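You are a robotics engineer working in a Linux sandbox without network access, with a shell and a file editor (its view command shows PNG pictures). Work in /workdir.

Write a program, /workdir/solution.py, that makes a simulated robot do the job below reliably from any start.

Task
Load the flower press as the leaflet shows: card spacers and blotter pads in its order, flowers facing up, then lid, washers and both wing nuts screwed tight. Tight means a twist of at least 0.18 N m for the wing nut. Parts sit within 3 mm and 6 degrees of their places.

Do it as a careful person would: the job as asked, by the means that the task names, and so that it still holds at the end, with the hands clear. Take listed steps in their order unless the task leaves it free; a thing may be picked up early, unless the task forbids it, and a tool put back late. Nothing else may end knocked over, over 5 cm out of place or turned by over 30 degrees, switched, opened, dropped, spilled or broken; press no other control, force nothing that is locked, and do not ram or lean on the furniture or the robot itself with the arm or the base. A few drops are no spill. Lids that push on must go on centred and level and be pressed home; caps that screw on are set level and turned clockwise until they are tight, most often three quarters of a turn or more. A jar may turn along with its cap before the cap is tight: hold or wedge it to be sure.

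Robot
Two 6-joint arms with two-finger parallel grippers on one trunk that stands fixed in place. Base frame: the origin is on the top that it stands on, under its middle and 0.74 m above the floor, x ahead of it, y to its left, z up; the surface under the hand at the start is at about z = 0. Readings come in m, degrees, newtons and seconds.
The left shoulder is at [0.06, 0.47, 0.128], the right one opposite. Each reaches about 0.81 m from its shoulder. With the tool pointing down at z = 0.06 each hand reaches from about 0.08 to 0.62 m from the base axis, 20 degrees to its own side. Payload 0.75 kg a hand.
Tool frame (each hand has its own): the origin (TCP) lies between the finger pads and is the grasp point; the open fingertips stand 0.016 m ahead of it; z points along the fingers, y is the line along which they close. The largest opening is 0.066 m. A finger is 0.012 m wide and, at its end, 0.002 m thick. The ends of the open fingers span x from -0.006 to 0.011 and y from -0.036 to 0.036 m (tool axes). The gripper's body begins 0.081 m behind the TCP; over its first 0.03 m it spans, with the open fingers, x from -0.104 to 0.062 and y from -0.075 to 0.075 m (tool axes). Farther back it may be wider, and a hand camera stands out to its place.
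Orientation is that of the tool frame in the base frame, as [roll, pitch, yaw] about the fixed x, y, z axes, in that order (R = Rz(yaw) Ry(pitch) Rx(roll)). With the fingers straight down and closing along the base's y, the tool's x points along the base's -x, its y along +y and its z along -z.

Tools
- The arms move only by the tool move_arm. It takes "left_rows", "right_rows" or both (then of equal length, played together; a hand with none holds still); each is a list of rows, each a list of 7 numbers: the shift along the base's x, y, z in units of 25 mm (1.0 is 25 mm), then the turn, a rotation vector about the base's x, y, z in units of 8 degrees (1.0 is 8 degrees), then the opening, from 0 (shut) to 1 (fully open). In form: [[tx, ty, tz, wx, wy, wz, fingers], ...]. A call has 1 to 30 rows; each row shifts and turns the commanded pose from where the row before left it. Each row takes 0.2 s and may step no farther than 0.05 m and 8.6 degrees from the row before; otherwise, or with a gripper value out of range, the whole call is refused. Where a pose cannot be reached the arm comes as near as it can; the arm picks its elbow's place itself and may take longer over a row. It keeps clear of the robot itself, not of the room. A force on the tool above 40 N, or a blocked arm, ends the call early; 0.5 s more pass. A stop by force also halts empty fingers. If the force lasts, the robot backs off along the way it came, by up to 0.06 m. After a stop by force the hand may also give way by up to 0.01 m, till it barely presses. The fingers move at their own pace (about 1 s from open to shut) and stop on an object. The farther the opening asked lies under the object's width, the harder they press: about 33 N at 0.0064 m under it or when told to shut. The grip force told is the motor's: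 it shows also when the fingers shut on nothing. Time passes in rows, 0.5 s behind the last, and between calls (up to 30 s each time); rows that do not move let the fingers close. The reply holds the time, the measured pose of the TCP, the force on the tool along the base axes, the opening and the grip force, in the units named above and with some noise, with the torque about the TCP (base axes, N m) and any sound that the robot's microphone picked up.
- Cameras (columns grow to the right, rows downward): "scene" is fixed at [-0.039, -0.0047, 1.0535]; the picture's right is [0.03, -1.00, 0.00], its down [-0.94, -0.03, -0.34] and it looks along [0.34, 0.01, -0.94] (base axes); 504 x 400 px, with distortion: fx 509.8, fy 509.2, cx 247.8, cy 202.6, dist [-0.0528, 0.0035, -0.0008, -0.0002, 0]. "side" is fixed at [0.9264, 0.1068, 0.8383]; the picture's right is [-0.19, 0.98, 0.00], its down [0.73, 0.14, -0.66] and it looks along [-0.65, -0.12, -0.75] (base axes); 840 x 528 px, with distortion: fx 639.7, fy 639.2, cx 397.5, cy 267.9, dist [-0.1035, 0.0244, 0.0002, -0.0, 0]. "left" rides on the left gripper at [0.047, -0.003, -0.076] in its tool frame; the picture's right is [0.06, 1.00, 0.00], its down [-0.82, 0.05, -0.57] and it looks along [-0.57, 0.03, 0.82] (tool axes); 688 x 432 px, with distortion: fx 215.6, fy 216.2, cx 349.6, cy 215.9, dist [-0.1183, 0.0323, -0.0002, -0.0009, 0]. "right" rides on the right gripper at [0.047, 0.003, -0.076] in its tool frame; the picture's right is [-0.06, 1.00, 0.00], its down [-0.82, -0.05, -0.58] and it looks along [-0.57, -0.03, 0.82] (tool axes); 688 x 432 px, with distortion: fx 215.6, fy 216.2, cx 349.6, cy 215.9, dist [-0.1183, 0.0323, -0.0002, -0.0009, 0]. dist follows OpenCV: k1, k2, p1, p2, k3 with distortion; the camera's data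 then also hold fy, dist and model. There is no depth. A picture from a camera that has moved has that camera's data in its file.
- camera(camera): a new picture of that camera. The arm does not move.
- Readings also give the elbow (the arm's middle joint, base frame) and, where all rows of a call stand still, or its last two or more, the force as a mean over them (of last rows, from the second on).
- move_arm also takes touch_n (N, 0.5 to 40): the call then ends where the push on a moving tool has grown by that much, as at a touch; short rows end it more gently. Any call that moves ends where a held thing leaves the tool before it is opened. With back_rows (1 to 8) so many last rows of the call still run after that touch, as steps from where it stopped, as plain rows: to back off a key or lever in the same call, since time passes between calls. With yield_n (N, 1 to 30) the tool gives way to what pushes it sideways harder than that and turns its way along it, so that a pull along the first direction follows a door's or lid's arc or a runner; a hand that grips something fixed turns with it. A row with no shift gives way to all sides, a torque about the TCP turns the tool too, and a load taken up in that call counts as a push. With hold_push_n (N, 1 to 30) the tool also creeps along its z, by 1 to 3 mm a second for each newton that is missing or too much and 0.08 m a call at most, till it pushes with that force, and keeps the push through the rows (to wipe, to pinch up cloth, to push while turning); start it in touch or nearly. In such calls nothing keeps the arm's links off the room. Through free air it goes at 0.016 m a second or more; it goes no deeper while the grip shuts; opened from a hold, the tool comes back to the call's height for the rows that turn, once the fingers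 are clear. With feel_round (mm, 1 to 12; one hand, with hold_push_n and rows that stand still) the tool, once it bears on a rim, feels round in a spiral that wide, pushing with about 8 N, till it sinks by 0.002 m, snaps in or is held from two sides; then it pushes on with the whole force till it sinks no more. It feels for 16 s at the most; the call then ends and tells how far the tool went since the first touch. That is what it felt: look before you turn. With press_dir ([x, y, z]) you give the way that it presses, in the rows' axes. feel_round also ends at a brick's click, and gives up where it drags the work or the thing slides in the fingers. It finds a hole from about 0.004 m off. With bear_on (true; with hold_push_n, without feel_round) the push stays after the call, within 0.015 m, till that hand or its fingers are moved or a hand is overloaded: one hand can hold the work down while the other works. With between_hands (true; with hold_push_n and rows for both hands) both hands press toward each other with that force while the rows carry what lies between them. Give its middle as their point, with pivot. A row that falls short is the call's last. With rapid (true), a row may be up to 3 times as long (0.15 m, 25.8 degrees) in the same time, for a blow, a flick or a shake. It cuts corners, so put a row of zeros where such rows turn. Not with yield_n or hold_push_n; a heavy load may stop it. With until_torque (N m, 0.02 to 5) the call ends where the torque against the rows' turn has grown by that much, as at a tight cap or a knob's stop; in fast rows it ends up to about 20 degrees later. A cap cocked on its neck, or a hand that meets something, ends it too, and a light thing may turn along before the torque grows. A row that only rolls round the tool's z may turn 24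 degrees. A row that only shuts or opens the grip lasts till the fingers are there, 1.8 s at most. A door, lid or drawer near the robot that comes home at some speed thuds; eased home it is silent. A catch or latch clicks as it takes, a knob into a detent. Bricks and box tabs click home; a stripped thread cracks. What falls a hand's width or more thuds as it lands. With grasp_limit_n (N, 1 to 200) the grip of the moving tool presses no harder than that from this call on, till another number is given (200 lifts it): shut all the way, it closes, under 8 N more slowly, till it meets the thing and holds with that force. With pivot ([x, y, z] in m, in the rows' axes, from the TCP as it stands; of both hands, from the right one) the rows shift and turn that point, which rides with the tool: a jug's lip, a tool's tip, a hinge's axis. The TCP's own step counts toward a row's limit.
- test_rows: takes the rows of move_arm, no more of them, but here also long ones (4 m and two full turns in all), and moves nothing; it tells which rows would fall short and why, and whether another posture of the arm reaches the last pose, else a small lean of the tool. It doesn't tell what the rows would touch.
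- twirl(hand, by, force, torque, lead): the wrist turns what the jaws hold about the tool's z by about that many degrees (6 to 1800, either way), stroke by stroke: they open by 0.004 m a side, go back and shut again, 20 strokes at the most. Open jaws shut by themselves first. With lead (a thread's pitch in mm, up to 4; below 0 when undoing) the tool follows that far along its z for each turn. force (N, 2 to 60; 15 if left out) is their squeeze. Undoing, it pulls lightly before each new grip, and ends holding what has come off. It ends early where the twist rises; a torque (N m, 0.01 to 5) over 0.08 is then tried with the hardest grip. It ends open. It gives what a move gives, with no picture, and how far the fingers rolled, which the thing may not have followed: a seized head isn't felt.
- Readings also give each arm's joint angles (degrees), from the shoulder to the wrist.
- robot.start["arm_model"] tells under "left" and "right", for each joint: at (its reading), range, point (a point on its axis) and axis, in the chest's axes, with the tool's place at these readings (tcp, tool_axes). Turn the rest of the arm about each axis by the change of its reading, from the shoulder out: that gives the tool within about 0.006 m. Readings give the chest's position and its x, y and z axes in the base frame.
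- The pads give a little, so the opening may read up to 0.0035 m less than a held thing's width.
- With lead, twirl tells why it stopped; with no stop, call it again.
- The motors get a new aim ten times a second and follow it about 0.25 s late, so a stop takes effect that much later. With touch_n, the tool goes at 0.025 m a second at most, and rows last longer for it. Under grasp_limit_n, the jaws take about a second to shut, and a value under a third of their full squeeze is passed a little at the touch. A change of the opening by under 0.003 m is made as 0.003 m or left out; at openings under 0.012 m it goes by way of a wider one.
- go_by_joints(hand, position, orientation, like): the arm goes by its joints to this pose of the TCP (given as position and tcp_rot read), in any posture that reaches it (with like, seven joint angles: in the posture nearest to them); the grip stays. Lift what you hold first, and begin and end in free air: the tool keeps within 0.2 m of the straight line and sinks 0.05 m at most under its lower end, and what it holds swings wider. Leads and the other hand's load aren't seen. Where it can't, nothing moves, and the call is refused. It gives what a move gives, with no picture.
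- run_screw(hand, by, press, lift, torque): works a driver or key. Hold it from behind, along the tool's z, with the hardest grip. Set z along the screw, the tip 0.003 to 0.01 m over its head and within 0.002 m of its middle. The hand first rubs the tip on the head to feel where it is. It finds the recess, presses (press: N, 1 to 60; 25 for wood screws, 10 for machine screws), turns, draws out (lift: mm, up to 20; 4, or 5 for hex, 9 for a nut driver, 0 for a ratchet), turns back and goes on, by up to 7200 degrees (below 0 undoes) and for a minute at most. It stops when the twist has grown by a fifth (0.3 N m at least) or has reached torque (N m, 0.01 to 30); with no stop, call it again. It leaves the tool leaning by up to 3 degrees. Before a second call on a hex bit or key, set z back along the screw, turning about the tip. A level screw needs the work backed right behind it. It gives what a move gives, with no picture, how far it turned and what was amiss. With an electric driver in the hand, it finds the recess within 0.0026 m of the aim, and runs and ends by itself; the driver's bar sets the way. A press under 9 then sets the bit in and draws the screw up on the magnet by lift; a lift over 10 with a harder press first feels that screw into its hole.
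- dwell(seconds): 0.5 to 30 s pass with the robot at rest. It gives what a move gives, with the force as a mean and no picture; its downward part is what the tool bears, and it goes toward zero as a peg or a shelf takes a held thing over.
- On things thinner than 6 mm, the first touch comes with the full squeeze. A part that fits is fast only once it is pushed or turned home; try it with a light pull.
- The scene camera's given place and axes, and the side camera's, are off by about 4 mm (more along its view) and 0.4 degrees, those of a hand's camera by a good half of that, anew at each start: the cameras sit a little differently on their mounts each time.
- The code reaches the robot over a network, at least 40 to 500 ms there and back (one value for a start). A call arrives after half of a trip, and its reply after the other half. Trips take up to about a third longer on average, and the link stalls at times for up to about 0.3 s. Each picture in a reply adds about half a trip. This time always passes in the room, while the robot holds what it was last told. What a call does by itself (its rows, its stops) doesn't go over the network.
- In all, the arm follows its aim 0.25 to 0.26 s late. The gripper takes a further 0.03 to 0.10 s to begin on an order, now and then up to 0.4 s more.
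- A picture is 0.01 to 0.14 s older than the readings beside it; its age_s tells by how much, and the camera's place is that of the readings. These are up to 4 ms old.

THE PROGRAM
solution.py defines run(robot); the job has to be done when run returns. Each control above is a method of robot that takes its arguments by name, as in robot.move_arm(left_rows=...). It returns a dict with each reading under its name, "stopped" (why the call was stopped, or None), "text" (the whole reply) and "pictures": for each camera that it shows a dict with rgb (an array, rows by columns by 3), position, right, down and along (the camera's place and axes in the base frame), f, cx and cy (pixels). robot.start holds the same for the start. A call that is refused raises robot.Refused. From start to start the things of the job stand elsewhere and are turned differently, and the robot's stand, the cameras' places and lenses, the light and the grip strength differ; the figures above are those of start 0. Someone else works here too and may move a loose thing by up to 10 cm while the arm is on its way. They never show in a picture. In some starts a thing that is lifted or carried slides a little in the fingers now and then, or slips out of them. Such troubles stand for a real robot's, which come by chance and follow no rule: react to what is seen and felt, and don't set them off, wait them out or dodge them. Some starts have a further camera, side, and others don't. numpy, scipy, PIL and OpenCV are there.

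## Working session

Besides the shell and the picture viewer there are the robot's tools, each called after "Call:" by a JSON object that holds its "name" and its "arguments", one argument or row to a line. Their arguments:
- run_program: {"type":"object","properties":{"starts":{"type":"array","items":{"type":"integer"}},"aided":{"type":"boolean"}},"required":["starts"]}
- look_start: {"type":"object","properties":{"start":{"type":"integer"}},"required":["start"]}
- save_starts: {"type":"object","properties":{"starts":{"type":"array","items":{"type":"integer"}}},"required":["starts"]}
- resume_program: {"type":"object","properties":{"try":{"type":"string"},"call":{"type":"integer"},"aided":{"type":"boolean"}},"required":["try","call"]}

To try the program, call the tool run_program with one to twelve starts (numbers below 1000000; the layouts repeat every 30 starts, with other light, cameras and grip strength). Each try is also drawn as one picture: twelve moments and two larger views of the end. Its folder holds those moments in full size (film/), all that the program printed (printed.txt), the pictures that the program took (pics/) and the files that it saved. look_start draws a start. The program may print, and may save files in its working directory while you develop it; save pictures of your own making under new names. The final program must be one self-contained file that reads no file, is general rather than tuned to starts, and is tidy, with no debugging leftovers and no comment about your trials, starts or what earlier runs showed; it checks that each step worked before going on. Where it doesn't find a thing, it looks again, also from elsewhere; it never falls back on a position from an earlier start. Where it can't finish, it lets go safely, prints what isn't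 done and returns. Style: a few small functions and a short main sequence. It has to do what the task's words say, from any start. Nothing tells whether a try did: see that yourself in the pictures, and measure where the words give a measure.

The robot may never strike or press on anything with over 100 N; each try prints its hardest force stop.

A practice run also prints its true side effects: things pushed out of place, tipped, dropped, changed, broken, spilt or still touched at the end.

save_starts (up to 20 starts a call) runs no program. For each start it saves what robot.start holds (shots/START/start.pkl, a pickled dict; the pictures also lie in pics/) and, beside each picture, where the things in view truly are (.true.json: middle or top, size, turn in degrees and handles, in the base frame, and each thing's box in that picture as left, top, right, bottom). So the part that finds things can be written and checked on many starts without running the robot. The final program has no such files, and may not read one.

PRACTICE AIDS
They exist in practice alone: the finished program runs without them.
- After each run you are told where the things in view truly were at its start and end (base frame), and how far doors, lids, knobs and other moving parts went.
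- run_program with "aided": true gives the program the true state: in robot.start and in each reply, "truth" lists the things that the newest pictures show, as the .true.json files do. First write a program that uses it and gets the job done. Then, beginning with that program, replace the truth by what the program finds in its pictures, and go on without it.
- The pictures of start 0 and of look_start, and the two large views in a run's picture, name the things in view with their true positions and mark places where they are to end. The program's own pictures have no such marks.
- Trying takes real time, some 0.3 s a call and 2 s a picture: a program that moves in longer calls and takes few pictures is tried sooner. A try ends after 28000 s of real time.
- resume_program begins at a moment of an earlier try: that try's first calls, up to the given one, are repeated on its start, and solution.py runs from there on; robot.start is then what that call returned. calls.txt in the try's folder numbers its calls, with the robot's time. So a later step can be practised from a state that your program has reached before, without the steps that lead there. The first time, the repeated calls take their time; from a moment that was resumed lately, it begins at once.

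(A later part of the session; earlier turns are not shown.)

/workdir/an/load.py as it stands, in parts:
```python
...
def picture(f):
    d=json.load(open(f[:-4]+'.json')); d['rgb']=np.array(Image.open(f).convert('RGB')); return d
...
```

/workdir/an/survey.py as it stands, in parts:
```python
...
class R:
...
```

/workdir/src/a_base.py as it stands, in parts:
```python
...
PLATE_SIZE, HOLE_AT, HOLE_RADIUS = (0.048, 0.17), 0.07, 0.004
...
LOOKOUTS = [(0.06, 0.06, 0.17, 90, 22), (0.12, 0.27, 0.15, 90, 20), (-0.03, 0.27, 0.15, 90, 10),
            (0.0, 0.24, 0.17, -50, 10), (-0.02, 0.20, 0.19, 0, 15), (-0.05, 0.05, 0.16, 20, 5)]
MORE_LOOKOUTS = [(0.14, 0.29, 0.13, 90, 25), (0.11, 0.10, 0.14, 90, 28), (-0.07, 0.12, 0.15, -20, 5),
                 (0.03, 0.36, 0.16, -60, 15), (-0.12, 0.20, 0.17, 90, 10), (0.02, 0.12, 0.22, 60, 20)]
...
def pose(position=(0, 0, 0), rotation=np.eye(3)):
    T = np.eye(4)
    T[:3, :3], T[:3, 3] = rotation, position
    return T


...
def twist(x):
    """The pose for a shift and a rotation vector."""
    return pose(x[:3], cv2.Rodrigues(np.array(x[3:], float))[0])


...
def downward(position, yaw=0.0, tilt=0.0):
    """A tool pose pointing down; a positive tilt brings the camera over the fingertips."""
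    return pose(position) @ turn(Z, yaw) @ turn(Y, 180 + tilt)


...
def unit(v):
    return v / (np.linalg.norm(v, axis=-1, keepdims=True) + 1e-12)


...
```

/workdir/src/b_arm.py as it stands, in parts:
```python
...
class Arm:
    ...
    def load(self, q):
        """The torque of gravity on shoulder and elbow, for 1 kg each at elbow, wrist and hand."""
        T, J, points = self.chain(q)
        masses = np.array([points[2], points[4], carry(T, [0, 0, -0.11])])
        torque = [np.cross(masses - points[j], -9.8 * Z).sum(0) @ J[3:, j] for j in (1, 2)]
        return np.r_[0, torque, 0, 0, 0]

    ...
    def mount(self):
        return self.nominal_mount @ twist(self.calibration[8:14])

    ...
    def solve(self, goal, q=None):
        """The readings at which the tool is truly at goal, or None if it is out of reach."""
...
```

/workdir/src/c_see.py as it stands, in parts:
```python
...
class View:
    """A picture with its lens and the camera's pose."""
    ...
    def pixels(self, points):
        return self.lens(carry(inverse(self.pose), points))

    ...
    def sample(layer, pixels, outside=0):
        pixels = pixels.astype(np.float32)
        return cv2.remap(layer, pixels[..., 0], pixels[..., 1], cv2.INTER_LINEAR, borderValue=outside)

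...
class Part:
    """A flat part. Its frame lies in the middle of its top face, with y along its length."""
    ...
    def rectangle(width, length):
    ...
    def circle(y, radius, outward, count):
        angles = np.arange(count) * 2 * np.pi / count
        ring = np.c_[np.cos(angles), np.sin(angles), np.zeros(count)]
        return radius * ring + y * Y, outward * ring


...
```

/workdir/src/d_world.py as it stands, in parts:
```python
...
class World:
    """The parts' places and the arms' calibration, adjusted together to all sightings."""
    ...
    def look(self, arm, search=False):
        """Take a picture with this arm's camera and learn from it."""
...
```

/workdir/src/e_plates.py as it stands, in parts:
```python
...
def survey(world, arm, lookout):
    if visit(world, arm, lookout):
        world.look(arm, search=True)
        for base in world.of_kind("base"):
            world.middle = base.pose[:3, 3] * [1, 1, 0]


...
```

View /workdir/m.png

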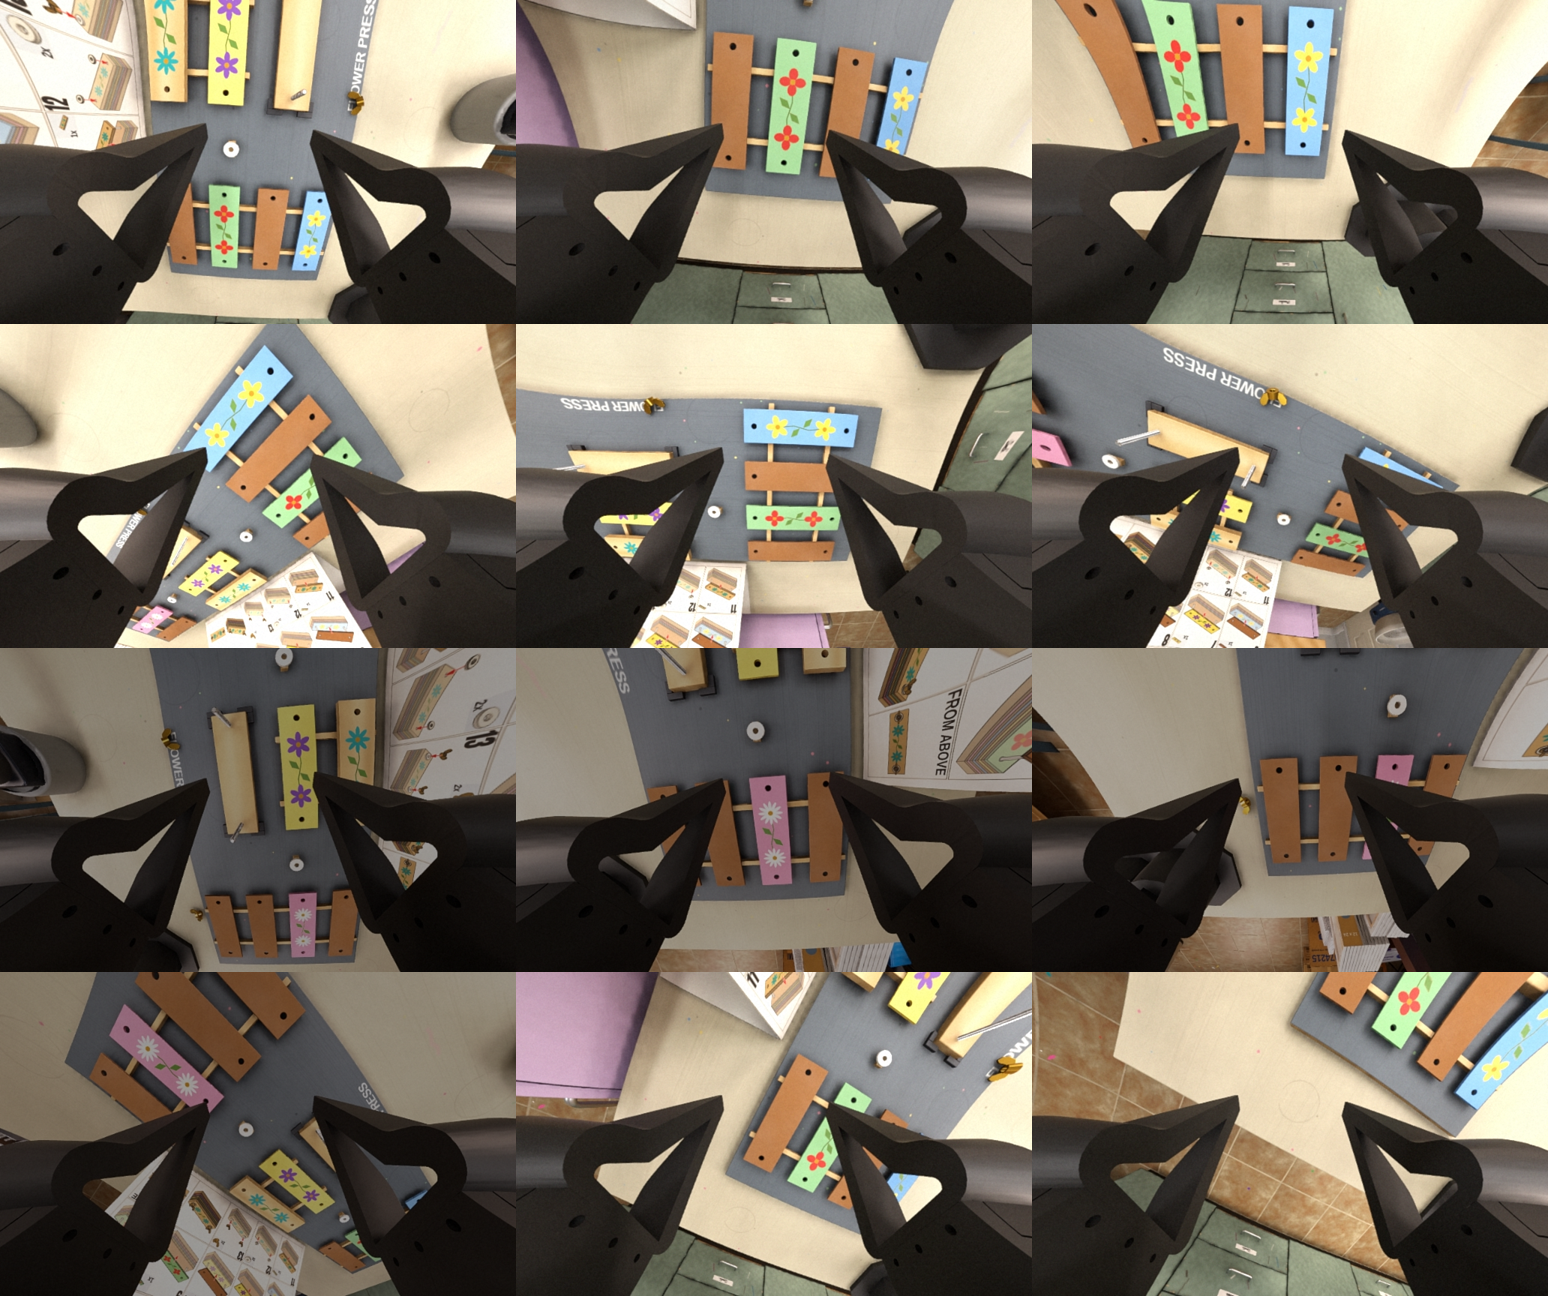

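```bash
cd /workdir; sed -n 1,40p an/vis.py; python3 - <<'E'
import json,glob
for s in (8,0,5):
    t=json.load(open(glob.glob(f'/workdir/shots/{s}/**/*scene*.true.json',recursive=True)[0]))
    t=t if isinstance(t,list) else t.get('things',t)
    print([(x['name'][:9],x['centre']) for x in t])
E
```

```text
import numpy as np, cv2
from scipy.spatial.transform import Rotation as Rot
def TT(p,R):
    T=np.eye(4);T[:3,3]=p;T[:3,:3]=R;return T
def inv(T):
    return TT(-T[:3,:3].T@T[:3,3],T[:3,:3].T)
def ap(T,P): return P@T[:3,:3].T+T[:3,3]
def ex(x): return TT(x[:3],Rot.from_rotvec(x[3:]).as_matrix())
class View:
    def __init__(s,p):
        s.rgb=p['rgb']; s.f=np.array([p['f'],p.get('fy',p['f'])]); s.c=np.array([p['cx'],p['cy']]); s.d=np.array(p['dist'])
        s.T=TT(p['position'],Rot.from_matrix(np.array([p['right'],p['down'],p['along']]).T).as_matrix()); s.read=s.T.copy()
        s.img=s.rgb.astype(np.float32)
    def pc(s,P):
        z=np.maximum(P[...,2:],1e-4); u=P[...,:2]/z; r2=(u*u).sum(-1,keepdims=True); k1,k2,p1,p2,k3=s.d
        x,y=u[...,:1],u[...,1:]
        return (u*(1+k1*r2+k2*r2**2+k3*r2**3)+np.concatenate([2*p1*x*y+p2*(r2+2*x*x),p1*(r2+2*y*y)+2*p2*x*y],-1))*s.f+s.c
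    def px(s,P,T=None): return s.pc(ap(inv(s.T if T is None else T),P))
    def samp(s,img,uv):
        return cv2.remap(img,uv[...,0].astype(np.float32),uv[...,1].astype(np.float32),cv2.INTER_LINEAR,borderMode=cv2.BORDER_REPLICATE)
    def ray(s,uv):
        K=np.array([[s.f[0],0,s.c[0]],[0,s.f[1],s.c[1]],[0,0,1]])
        u=cv2.undistortPointsIter(np.array(uv,float).reshape(-1,1,2),K,s.d,None,None,(3,50,1e-9)).reshape(-1,2)
        return np.c_[u,np.ones(len(u))]@s.T[:3,:3].T
    def on(s,uv,z):
        d=s.ray(uv); return s.T[:3,3]+d*((z-s.T[2,3])/d[:,2:])
HOLE=0.07;HR=0.004
def plate_edges(c,top,th,holes=True):
    P=[];N=[];K=[]
    for sx in(-1,1):
        for y in np.linspace(-0.08,0.08,17): P.append([sx*0.024,y,0]);N.append([sx,0,0]);K.append(0)
        for x in np.linspace(-0.02,0.02,9): P.append([x,sx*0.085,0]);N.append([0,sx,0]);K.append(1)
        if holes:
            for a in np.arange(12)*np.pi/6: P.append([HR*np.cos(a),sx*HOLE+HR*np.sin(a),0]);N.append([-np.cos(a),-np.sin(a),0]);K.append(2)
    return np.array(P)+[c[0],c[1],top],np.array(N,float),np.array(K),np.full(len(K),th)
def model(truth):
    E=[]
    b=np.array([t for t in truth if t['name']=='press base'][0]['centre'])+[0.05,0,0]
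    for x in(-0.115,-0.038,0.039,0.116):
        for y in(-0.29,0.29): E.append(plate_edges(b+[x,y,0],0.024,0.004))
[('card spac', [0.342, 0.235, 0.022]), ('blotter p', [0.419, -0.345, 0.022]), ('card spac', [0.265, -0.345, 0.022]), ('blotter p', [0.265, 0.235, 0.022]), ('card spac', [0.496, 0.235, 0.022]), ('blotter p', [0.42, -0.055, 0.022]), ('card spac', [0.342, -0.345, 0.022]), ('blotter p', [0.419, 0.235, 0.022]), ('card spac', [0.496, -0.345, 0.022]), ('press lid', [0.498, -0.055, 0.025]), ('nylon was', [0.41, 0.092, 0.022]), ('nylon was', [0.41, -0.202, 0.022]), ('wing nut', [0.235, 0.01, 0.017]), ('wing nut', [0.202, -0.327, 0.006]), ('press bas', [0.33, -0.055, 0.049]), ('flower pr', [0.38, -0.055, 0.01])]
[('card spac', [0.342, 0.285, 0.022]), ('blotter p', [0.419, -0.295, 0.022]), ('card spac', [0.265, -0.295, 0.022]), ('blotter p', [0.265, 0.285, 0.022]), ('card spac', [0.496, 0.285, 0.022]), ('blotter p', [0.42, -0.005, 0.022]), ('card spac', [0.342, -0.295, 0.022]), ('blotter p', [0.419, 0.285, 0.022]), ('card spac', [0.496, -0.295, 0.022]), ('press lid', [0.498, -0.005, 0.025]), ('nylon was', [0.41, 0.142, 0.022]), ('nylon was', [0.41, -0.152, 0.022]), ('wing nut', [0.205, 0.136, 0.006]), ('wing nut', [0.212, 0.001, 0.005]), ('press bas', [0.33, -0.005, 0.049]), ('flower pr', [0.38, -0.005, 0.01])]
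[('card spac', [0.342, 0.235, 0.022]), ('blotter p', [0.419, -0.345, 0.022]), ('card spac', [0.265, -0.345, 0.022]), ('blotter p', [0.265, 0.235, 0.022]), ('card spac', [0.496, 0.235, 0.022]), ('blotter p', [0.42, -0.055, 0.022]), ('card spac', [0.342, -0.345, 0.022]), ('blotter p', [0.419, 0.235, 0.022]), ('card spac', [0.496, -0.345, 0.022]), ('press lid', [0.498, -0.055, 0.025]), ('nylon was', [0.41, 0.092, 0.022]), ('nylon was', [0.41, -0.202, 0.022]), ('wing nut', [0.259, -0.044, 0.017]), ('wing nut', [0.213, -0.213, 0.008]), ('press bas', [0.33, -0.055, 0.049]), ('flower pr', [0.38, -0.055, 0.01])]
```

```bash
cd /workdir; cat > an/look.py <<'E'
__name__='x'; exec(open('/workdir/an/survey.py').read())
r=R('runs/020_start8'); w=World(r)
rng=np.random.default_rng(0)
views={}
for a,f in zip(w.arms,('007_left','032_right')):
    views[a.name]=View(picture(f'runs/020_start8/pics/{f}.png'),a)
slots={'base':(0,0),'ye':(.09,0),'lid':(.168,0),**{f'r{i}':(-.065+.077*i,.29) for i in range(4)}}
P=Part.rectangle(*PLATE_SIZE)[0]; W=Part.circle(0,.02,1,8)[0]
def score(lo,known=True,N=6):
    x,y,z,yaw,tilt=lo; res=[];reach=[]
    for a in w.arms:
        v=views[a.name]
        for bx,by in product((.28,.33),(-.055,-.005,.045)):
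            m=np.array([bx,by,0]) if known else np.array([.31,0,0])
            T=downward(m+[x,y*a.side,z],yaw*a.side,tilt)
            ok=a.solve(T) is not None and a.solve(T)[2]<np.radians(145); reach.append(ok)
            if not ok: continue
            for _ in range(N):
                v.pose=T@twist(np.r_[rng.normal(0,.005,3),rng.normal(0,.045 if not known else .01,3)])@a.mount()
                row=[]
                for k,(sx,sy) in [*slots.items(),('w',(.08,.147))]:
                    pts=(W if k=='w' else P)+[bx+sx,by+sy*a.side,.025]
                    vis=(v.sample(v.hidden,v.pixels(pts)[None],1)[0]==0)&(unit(v.pose[:3,3]-pts)[:,2]>.6)
                    row.append(vis.mean()>.9)
                res.append(row)
    return np.mean(reach),np.mean(res,0) if res else np.zeros(8)
if len(sys.argv)>1:
    print(list(slots))
    for lo in LOOKOUTS+MORE_LOOKOUTS+eval(sys.argv[1]): print(lo,*score(lo),'|',*score(lo,False))
E
time python3 an/look.py "[(.07,.12,.2,90,33),(.08,.10,.22,90,33),(.08,.06,.22,90,33),(.08,.14,.24,90,35),(.05,.44,.18,90,30),(.05,.42,.2,90,33),(.05,.40,.22,90,33),(.05,.38,.22,90,33),(.08,.08,.25,90,40),(0.12,.29,.2,0,30),(0.14,.27,.2,0,33),(0.12,.1,.22,30,33),(-.06,.29,.2,180,30)]"
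```

```text
['base', 'ye', 'lid', 'r0', 'r1', 'r2', 'r3']
(0.06, 0.06, 0.17, 90, 22) 1.0 [0.61 1.   0.   0.   0.   0.01 0.   1.  ] | 1.0 [0.36 0.57 0.03 0.03 0.32 0.35 0.15 1.  ]
(0.12, 0.27, 0.15, 90, 20) 1.0 [0.   0.   0.   0.   0.   1.   0.67 0.97] | 1.0 [0.   0.   0.   0.01 0.   0.57 0.51 0.65]
(-0.03, 0.27, 0.15, 90, 10) 1.0 [0.   0.   0.   1.   0.94 0.   0.   0.  ] | 1.0 [0.   0.   0.   0.53 0.44 0.   0.   0.33]
(0.0, 0.24, 0.17, -50, 10) 1.0 [0.   0.   0.   0.   1.   0.01 0.   1.  ] | 1.0 [0.   0.01 0.   0.18 0.69 0.47 0.   1.  ]
(-0.02, 0.2, 0.19, 0, 15) 1.0 [0.   0.   0.   1.   0.   0.   0.06 1.  ] | 1.0 [0.29 0.   0.   0.99 0.04 0.11 0.4  0.71]
(-0.05, 0.05, 0.16, 20, 5) 1.0 [0.47 0.   0.   0.   0.   0.   0.   1.  ] | 1.0 [0.47 0.   0.   0.04 0.   0.   0.   0.88]
(0.14, 0.29, 0.13, 90, 25) 1.0 [0.   0.   0.   0.   0.   0.31 1.   0.74] | 1.0 [0.   0.   0.   0.03 0.   0.47 0.71 0.54]
(0.11, 0.1, 0.14, 90, 28) 1.0 [0.38 0.42 0.07 0.   0.   0.08 0.04 1.  ] | 1.0 [0.1  0.4  0.22 0.   0.07 0.36 0.24 0.81]
(-0.07, 0.12, 0.15, -20, 5) 1.0 [0.   0.   0.   0.99 0.   0.   0.   1.  ] | 1.0 [0.03 0.17 0.   0.47 0.15 0.   0.   0.6 ]
(0.03, 0.36, 0.16, -60, 15) 1.0 [0.   0.   0.   0.   0.46 0.81 0.   1.  ] | 1.0 [0.   0.   0.   0.07 0.42 0.78 0.21 0.65]
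(-0.12, 0.2, 0.17, 90, 10) 1.0 [0.   0.   0.   0.58 0.   0.   0.   1.  ] | 1.0 [0.   0.   0.   0.53 0.   0.   0.   0.76]
(0.02, 0.12, 0.22, 60, 20) 1.0 [0.85 0.36 0.   0.   1.   1.   1.   1.  ] | 1.0 [0.57 0.51 0.29 0.   0.71 1.   0.81 0.82]
(0.07, 0.12, 0.2, 90, 33) 1.0 [0.97 1.   0.04 0.   1.   1.   0.65 1.  ] | 1.0 [0.64 0.89 0.4  0.22 0.92 0.94 0.57 1.  ]
(0.08, 0.1, 0.22, 90, 33) 1.0 [0.24 1.   0.   0.03 1.   1.   1.   1.  ] | 1.0 [0.65 1.   0.54 0.19 0.82 0.86 0.71 1.  ]
(0.08, 0.06, 0.22, 90, 33) 1.0 [0.29 1.   0.   0.39 1.   1.   1.   1.  ] | 1.0 [0.46 1.   0.4  0.28 0.64 0.68 0.54 1.  ]
(0.08, 0.14, 0.24, 90, 35) 1.0 [1.   1.   0.68 0.   1.   1.   1.   1.  ] | 1.0 [0.74 1.   0.68 0.24 0.89 1.   0.72 1.  ]
(0.05, 0.44, 0.18, 90, 30) 1.0 [0.   0.   0.   0.85 0.46 0.19 0.08 0.  ] | 1.0 [0.   0.   0.   0.28 0.46 0.38 0.17 0.06]
(0.05, 0.42, 0.2, 90, 33) 1.0 [0.   0.   0.   0.64 1.   1.   0.72 0.  ] | 1.0 [0.   0.   0.   0.56 0.85 0.78 0.44 0.33]
(0.05, 0.4, 0.22, 90, 33) 1.0 [0.   0.   0.   0.   1.   1.   0.   0.94] | 1.0 [0.   0.   0.   0.35 0.88 0.93 0.36 0.62]
(0.05, 0.38, 0.22, 90, 33) 1.0 [0. 0. 0. 0. 1. 1. 0. 1.] | 1.0 [0.   0.   0.   0.32 0.88 0.89 0.28 0.76]
(0.08, 0.08, 0.25, 90, 40) 1.0 [0.69 1.   0.03 0.33 0.83 0.85 0.93 1.  ] | 1.0 [0.51 1.   0.46 0.28 0.58 0.6  0.5  1.  ]
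(0.12, 0.29, 0.2, 0, 30) 0.6666666666666666 [0.   0.   0.   1.   1.   0.02 0.98 0.31] | 1.0 [0.19 0.19 0.   0.82 1.   0.38 0.29 0.56]
(0.14, 0.27, 0.2, 0, 33) 0.16666666666666666 [0.   0.33 0.   1.   1.   0.33 0.42 0.42] | 0.0 [0. 0. 0. 0. 0. 0. 0. 0.]
(0.12, 0.1, 0.22, 30, 33) 0.3333333333333333 [1.   1.   0.   0.92 0.   0.   0.   0.96] | 0.0 [0. 0. 0. 0. 0. 0. 0. 0.]
(-0.06, 0.29, 0.2, 180, 30) 0.9166666666666666 [0.   0.   0.   0.18 1.   1.   0.24 1.  ] | 1.0 [0.25 0.1  0.   0.07 0.67 1.   0.54 1.  ]
real	0m8.411s
user	0m8.523s
sys	0m0.084s
```

```bash
cd /workdir; cat > an/look2.py <<'E'
import sys; sys.argv=sys.argv[:1]
exec(open('/workdir/an/look.py').read())
a=w.arms[0]; v=views['left']; out=[]
for x,y,z,yaw,tilt in product((-.06,-.02,.02,.06,.1,.13),(.08,.15,.22,.29,.36,.44),(.17,.21),(-60,-30,0,30,60,90,120),(15,25,35)):
    ok=True
    for m in ([.33,-.055,0],[.28,.045,0]):
        q=a.solve(downward(np.array(m)+[x,y,z],yaw,tilt)); ok&= q is not None and q[2]<np.radians(140) and q[2]>np.radians(35)
    if not ok: continue
    res=[]
    for _ in range(8):
        v.pose=downward([x,y,z],yaw,tilt)@twist(np.r_[rng.normal(0,.008,3),rng.normal(0,.025,3)])@a.mount()
        row=[]
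        for k,(sx,sy) in [*slots.items(),('w',(.08,.147))]:
            pts=(W if k=='w' else P)+[sx,sy,.025]
            vis=(v.sample(v.hidden,v.pixels(pts)[None],1)[0]==0)&(unit(v.pose[:3,3]-pts)[:,2]>.68)
            row.append(vis.mean()>.9)
        res.append(row)
    out.append(((x,y,z,yaw,tilt),np.mean(res,0)))
pickle.dump(out,open('v/looks.pkl','wb'))
print(len(out),list(slots))
for i in range(7):
    print('best for',list(slots)[i])
    for lo,s in sorted(out,key=lambda o:-(3*o[1][i]+o[1].sum()))[:6]: print('  ',lo,s)
for yaw in (-60,-30,0,30,60,90,120):
    print('yaw',yaw)
    for lo,s in sorted([o for o in out if o[0][3]==yaw],key=lambda o:-(o[1].sum()))[:4]: print('  ',lo,s)
E
time python3 an/look2.py
```

```text
1149 ['base', 'ye', 'lid', 'r0', 'r1', 'r2', 'r3']
best for base
   (0.02, 0.15, 0.21, 90, 35) [1.   1.   1.   0.88 1.   1.   0.   0.88]
   (0.1, 0.15, 0.21, 90, 35) [0.88 1.   1.   0.   1.   1.   1.   1.  ]
   (0.06, 0.15, 0.21, 90, 35) [1.   1.   1.   0.12 1.   1.   0.12 1.  ]
   (0.02, 0.15, 0.21, 120, 35) [1.   1.   0.88 1.   1.   0.   0.   1.  ]
   (0.13, 0.15, 0.21, 90, 35) [0.88 1.   1.   0.   0.12 1.   1.   1.  ]
   (0.02, 0.15, 0.21, 60, 35) [1.   0.12 0.   0.   1.   1.   1.   1.  ]
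best for ye
   (0.1, 0.15, 0.21, 90, 35) [0.88 1.   1.   0.   1.   1.   1.   1.  ]
   (0.02, 0.15, 0.21, 90, 35) [1.   1.   1.   0.88 1.   1.   0.   0.88]
   (0.06, 0.15, 0.21, 90, 35) [1.   1.   1.   0.12 1.   1.   0.12 1.  ]
   (0.13, 0.15, 0.21, 90, 35) [0.88 1.   1.   0.   0.12 1.   1.   1.  ]
   (0.02, 0.15, 0.21, 120, 35) [1.   1.   0.88 1.   1.   0.   0.   1.  ]
   (0.1, 0.15, 0.21, 120, 35) [0.   1.   1.   0.88 1.   1.   0.   1.  ]
best for lid
   (0.1, 0.15, 0.21, 90, 35) [0.88 1.   1.   0.   1.   1.   1.   1.  ]
   (0.02, 0.15, 0.21, 90, 35) [1.   1.   1.   0.88 1.   1.   0.   0.88]
   (0.06, 0.15, 0.21, 90, 35) [1.   1.   1.   0.12 1.   1.   0.12 1.  ]
   (0.13, 0.15, 0.21, 90, 35) [0.88 1.   1.   0.   0.12 1.   1.   1.  ]
   (0.1, 0.15, 0.21, 120, 35) [0.   1.   1.   0.88 1.   1.   0.   1.  ]
   (0.06, 0.15, 0.21, 120, 35) [0.   1.   1.   1.   1.   0.62 0.   1.  ]
best for r0
   (0.02, 0.15, 0.21, 90, 35) [1.   1.   1.   0.88 1.   1.   0.   0.88]
   (0.02, 0.15, 0.21, 120, 35) [1.   1.   0.88 1.   1.   0.   0.   1.  ]
   (0.06, 0.15, 0.21, 120, 35) [0.   1.   1.   1.   1.   0.62 0.   1.  ]
   (0.1, 0.15, 0.21, 120, 35) [0.   1.   1.   0.88 1.   1.   0.   1.  ]
   (0.06, 0.15, 0.21, 120, 25) [0.62 0.62 0.   1.   1.   0.5  0.   1.  ]
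   (-0.06, 0.36, 0.21, 120, 35) [0.   0.   0.   1.   1.   0.88 0.75 1.  ]
best for r1
   (0.1, 0.15, 0.21, 90, 35) [0.88 1.   1.   0.   1.   1.   1.   1.  ]
   (0.02, 0.15, 0.21, 90, 35) [1.   1.   1.   0.88 1.   1.   0.   0.88]
   (0.06, 0.15, 0.21, 90, 35) [1.   1.   1.   0.12 1.   1.   0.12 1.  ]
   (0.02, 0.15, 0.21, 120, 35) [1.   1.   0.88 1.   1.   0.   0.   1.  ]
   (0.1, 0.15, 0.21, 120, 35) [0.   1.   1.   0.88 1.   1.   0.   1.  ]
   (0.06, 0.15, 0.21, 120, 35) [0.   1.   1.   1.   1.   0.62 0.   1.  ]
best for r2
   (0.1, 0.15, 0.21, 90, 35) [0.88 1.   1.   0.   1.   1.   1.   1.  ]
   (0.02, 0.15, 0.21, 90, 35) [1.   1.   1.   0.88 1.   1.   0.   0.88]
   (0.06, 0.15, 0.21, 90, 35) [1.   1.   1.   0.12 1.   1.   0.12 1.  ]
   (0.13, 0.15, 0.21, 90, 35) [0.88 1.   1.   0.   0.12 1.   1.   1.  ]
   (0.1, 0.15, 0.21, 120, 35) [0.   1.   1.   0.88 1.   1.   0.   1.  ]
   (0.1, 0.15, 0.17, 90, 35) [0.12 0.88 0.62 0.   0.62 1.   1.   1.  ]
best for r3
   (0.1, 0.15, 0.21, 90, 35) [0.88 1.   1.   0.   1.   1.   1.   1.  ]
   (0.13, 0.15, 0.21, 90, 35) [0.88 1.   1.   0.   0.12 1.   1.   1.  ]
   (0.1, 0.15, 0.17, 90, 35) [0.12 0.88 0.62 0.   0.62 1.   1.   1.  ]
   (0.02, 0.15, 0.21, 60, 35) [1.   0.12 0.   0.   1.   1.   1.   1.  ]
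   (0.06, 0.15, 0.21, 60, 35) [1. 1. 0. 0. 0. 1. 1. 1.]
   (0.1, 0.15, 0.21, 60, 35) [1. 1. 0. 0. 0. 1. 1. 1.]
yaw -60
   (0.02, 0.15, 0.21, -60, 15) [0.62 1.   0.25 0.   0.12 1.   0.62 0.88]
   (0.06, 0.22, 0.17, -60, 25) [0.   0.   0.   0.62 1.   1.   0.   1.  ]
   (0.1, 0.29, 0.21, -60, 15) [0.   0.   0.   0.75 0.   1.   0.88 0.88]
   (0.1, 0.29, 0.21, -60, 25) [0.   0.   0.   1.   0.   1.   0.5  0.88]
yaw -30
   (-0.06, 0.36, 0.21, -30, 25) [0.   0.   0.   0.   1.   1.   0.75 1.  ]
   (-0.02, 0.15, 0.21, -30, 15) [0.   0.75 0.   0.88 1.   0.   0.   1.  ]
   (-0.02, 0.36, 0.21, -30, 35) [0.   0.   0.   0.   0.88 1.   1.   0.75]
   (-0.06, 0.36, 0.21, -30, 35) [0.  0.  0.  0.  1.  1.  0.5 1. ]
yaw 0
   (0.1, 0.29, 0.21, 0, 15) [0. 0. 0. 0. 1. 1. 1. 1.]
   (-0.06, 0.29, 0.21, 0, 35) [0.   0.   0.   0.88 1.   1.   1.   0.  ]
   (0.02, 0.29, 0.21, 0, 15) [0.   0.   0.   1.   1.   0.88 1.   0.  ]
   (0.1, 0.29, 0.21, 0, 25) [0.   0.   0.   1.   1.   0.25 1.   0.62]
yaw 30
   (0.06, 0.15, 0.21, 30, 25) [1.   0.25 0.   0.75 0.   0.   1.   1.  ]
   (0.1, 0.36, 0.21, 30, 35) [0. 0. 0. 1. 1. 1. 0. 1.]
   (0.13, 0.36, 0.21, 30, 35) [0. 0. 0. 1. 1. 1. 0. 1.]
   (0.06, 0.15, 0.21, 30, 15) [0.   1.   0.   1.   0.12 0.   0.75 1.  ]
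yaw 60
   (0.02, 0.15, 0.21, 60, 35) [1.   0.12 0.   0.   1.   1.   1.   1.  ]
   (0.06, 0.15, 0.21, 60, 35) [1. 1. 0. 0. 0. 1. 1. 1.]
   (0.1, 0.15, 0.21, 60, 35) [1. 1. 0. 0. 0. 1. 1. 1.]
   (0.13, 0.15, 0.21, 60, 35) [0.88 1.   0.75 0.   0.   0.25 1.   1.  ]
yaw 90
   (0.1, 0.15, 0.21, 90, 35) [0.88 1.   1.   0.   1.   1.   1.   1.  ]
   (0.02, 0.15, 0.21, 90, 35) [1.   1.   1.   0.88 1.   1.   0.   0.88]
   (0.06, 0.15, 0.21, 90, 35) [1.   1.   1.   0.12 1.   1.   0.12 1.  ]
   (0.13, 0.15, 0.21, 90, 35) [0.88 1.   1.   0.   0.12 1.   1.   1.  ]
yaw 120
   (0.02, 0.15, 0.21, 120, 35) [1.   1.   0.88 1.   1.   0.   0.   1.  ]
   (0.1, 0.15, 0.21, 120, 35) [0.   1.   1.   0.88 1.   1.   0.   1.  ]
   (0.06, 0.15, 0.21, 120, 35) [0.   1.   1.   1.   1.   0.62 0.   1.  ]
   (0.13, 0.15, 0.21, 120, 25) [0.25 1.   0.75 0.   1.   1.   0.25 1.  ]
real	0m36.833s
user	0m36.902s
sys	0m0.108s
```

```bash
cd /workdir; time python3 an/survey.py q runs/020_*; python3 an/survey.py v runs/020_start3
```

```text
runs/020_start14 13 ba1 bl5 ca3 ca3 ca3 ca5 ca6 gr5 li7 pi3 wa1 wa4 ye2
runs/020_start17 13 ba1 bl1 ca1 ca1 ca2 ca2 ca2 gr1 li1 pi2 wa1 wa1 ye1
runs/020_start21 13 ba2 bl2 ca2 ca3 ca3 ca4 ca4 gr3 li3 pi4 wa3 wa3 ye3
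runs/020_start27 13 ba10 bl9 ca12 ca12 ca12 ca8 ca9 gr8 li10 pi12 wa11 wa9 ye10
runs/020_start3 13 ba3 bl3 ca3 ca3 ca3 ca3 ca3 gr3 li3 pi3 wa3 wa3 ye3
runs/020_start4 13 ba9 bl5 ca12 ca12 ca12 ca6 ca7 gr7 li10 pi12 wa11 wa8 ye9
runs/020_start5 13 ba1 bl1 ca1 ca1 ca1 ca1 ca1 gr1 li5 pi1 wa1 wa1 ye1
runs/020_start6 13 ba3 bl3 ca3 ca3 ca3 ca4 ca4 gr3 li3 pi4 wa3 wa3 ye3
runs/020_start8 13 ba5 bl5 ca5 ca5 ca6 ca6 ca6 gr5 li5 pi6 wa5 wa6 ye5
runs/020_start9 13 ba3 bl3 ca2 ca3 ca3 ca3 ca4 gr3 li3 pi3 wa3 wa3 ye3
/007_left.png [-0.04  0.    4.55] bl:1.00/1 ye:1.00/0 gr:1.00/0 wa:1.00/2 ca:0.98/0
/011_left.png [-0.03  0.    4.51] bl:1.00/0 gr:1.00/0 ca:1.00/0 ca:1.00/1
/014_left.png [-0.03  0.    4.41] bl:1.00/1 ca:0.90/6 ca:0.97/1 gr:0.75/0
/019_left.png [-0.03 -0.    4.58] bl:0.98/1 ye:1.00/2 gr:1.00/0 wa:1.00/1 ca:1.00/1 ca:0.73/0
/023_left.png [-0.04  0.    4.66] bl:1.00/2 gr:1.00/1 ca:0.96/29 ca:0.96/3
/027_left.png [-0.04  0.    4.65] ba:0.89/1 wa:1.00/0 wa:1.00/0 ca:0.93/2 ca:0.83/1
032_right.png [-0.06  0.03  4.45] pi:1.00/0 ye:1.00/0 li:0.98/1 ba:0.94/1 wa:1.00/1 ca:1.00/1 ca:0.93/0
036_right.png [-0.05  0.03  4.55] pi:1.00/1 wa:1.00/3 ca:0.90/0 ca:1.00/0
040_right.png [-0.06  0.03  4.45] ca:0.89/33 ca:0.98/1 ca:1.00/1 pi:1.00/1
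045_right.png [-0.06  0.03  4.36] ye:1.00/1 li:1.00/1 wa:1.00/0 ca:0.98/0 ca:0.95/0 wa:1.00/0 pi:1.00/1 ca:0.73/1
049_right.png [-0.06  0.04  4.44] pi:1.00/3 wa:1.00/0 ca:0.87/8 ca:0.96/2 ba:0.78/0 li:0.94/1 ca:1.00/0
053_right.png [-0.06  0.04  4.51] ba:0.93/0 wa:1.00/0 wa:1.00/0 ca:0.98/1 ye:1.00/0 li:1.00/1
runs/020_start3 13 ba3 bl3 ca3 ca3 ca3 ca3 ca3 gr3 li3 pi3 wa3 wa3 ye3
real	1m43.157s
user	2m11.753s
sys	0m2.800s
```

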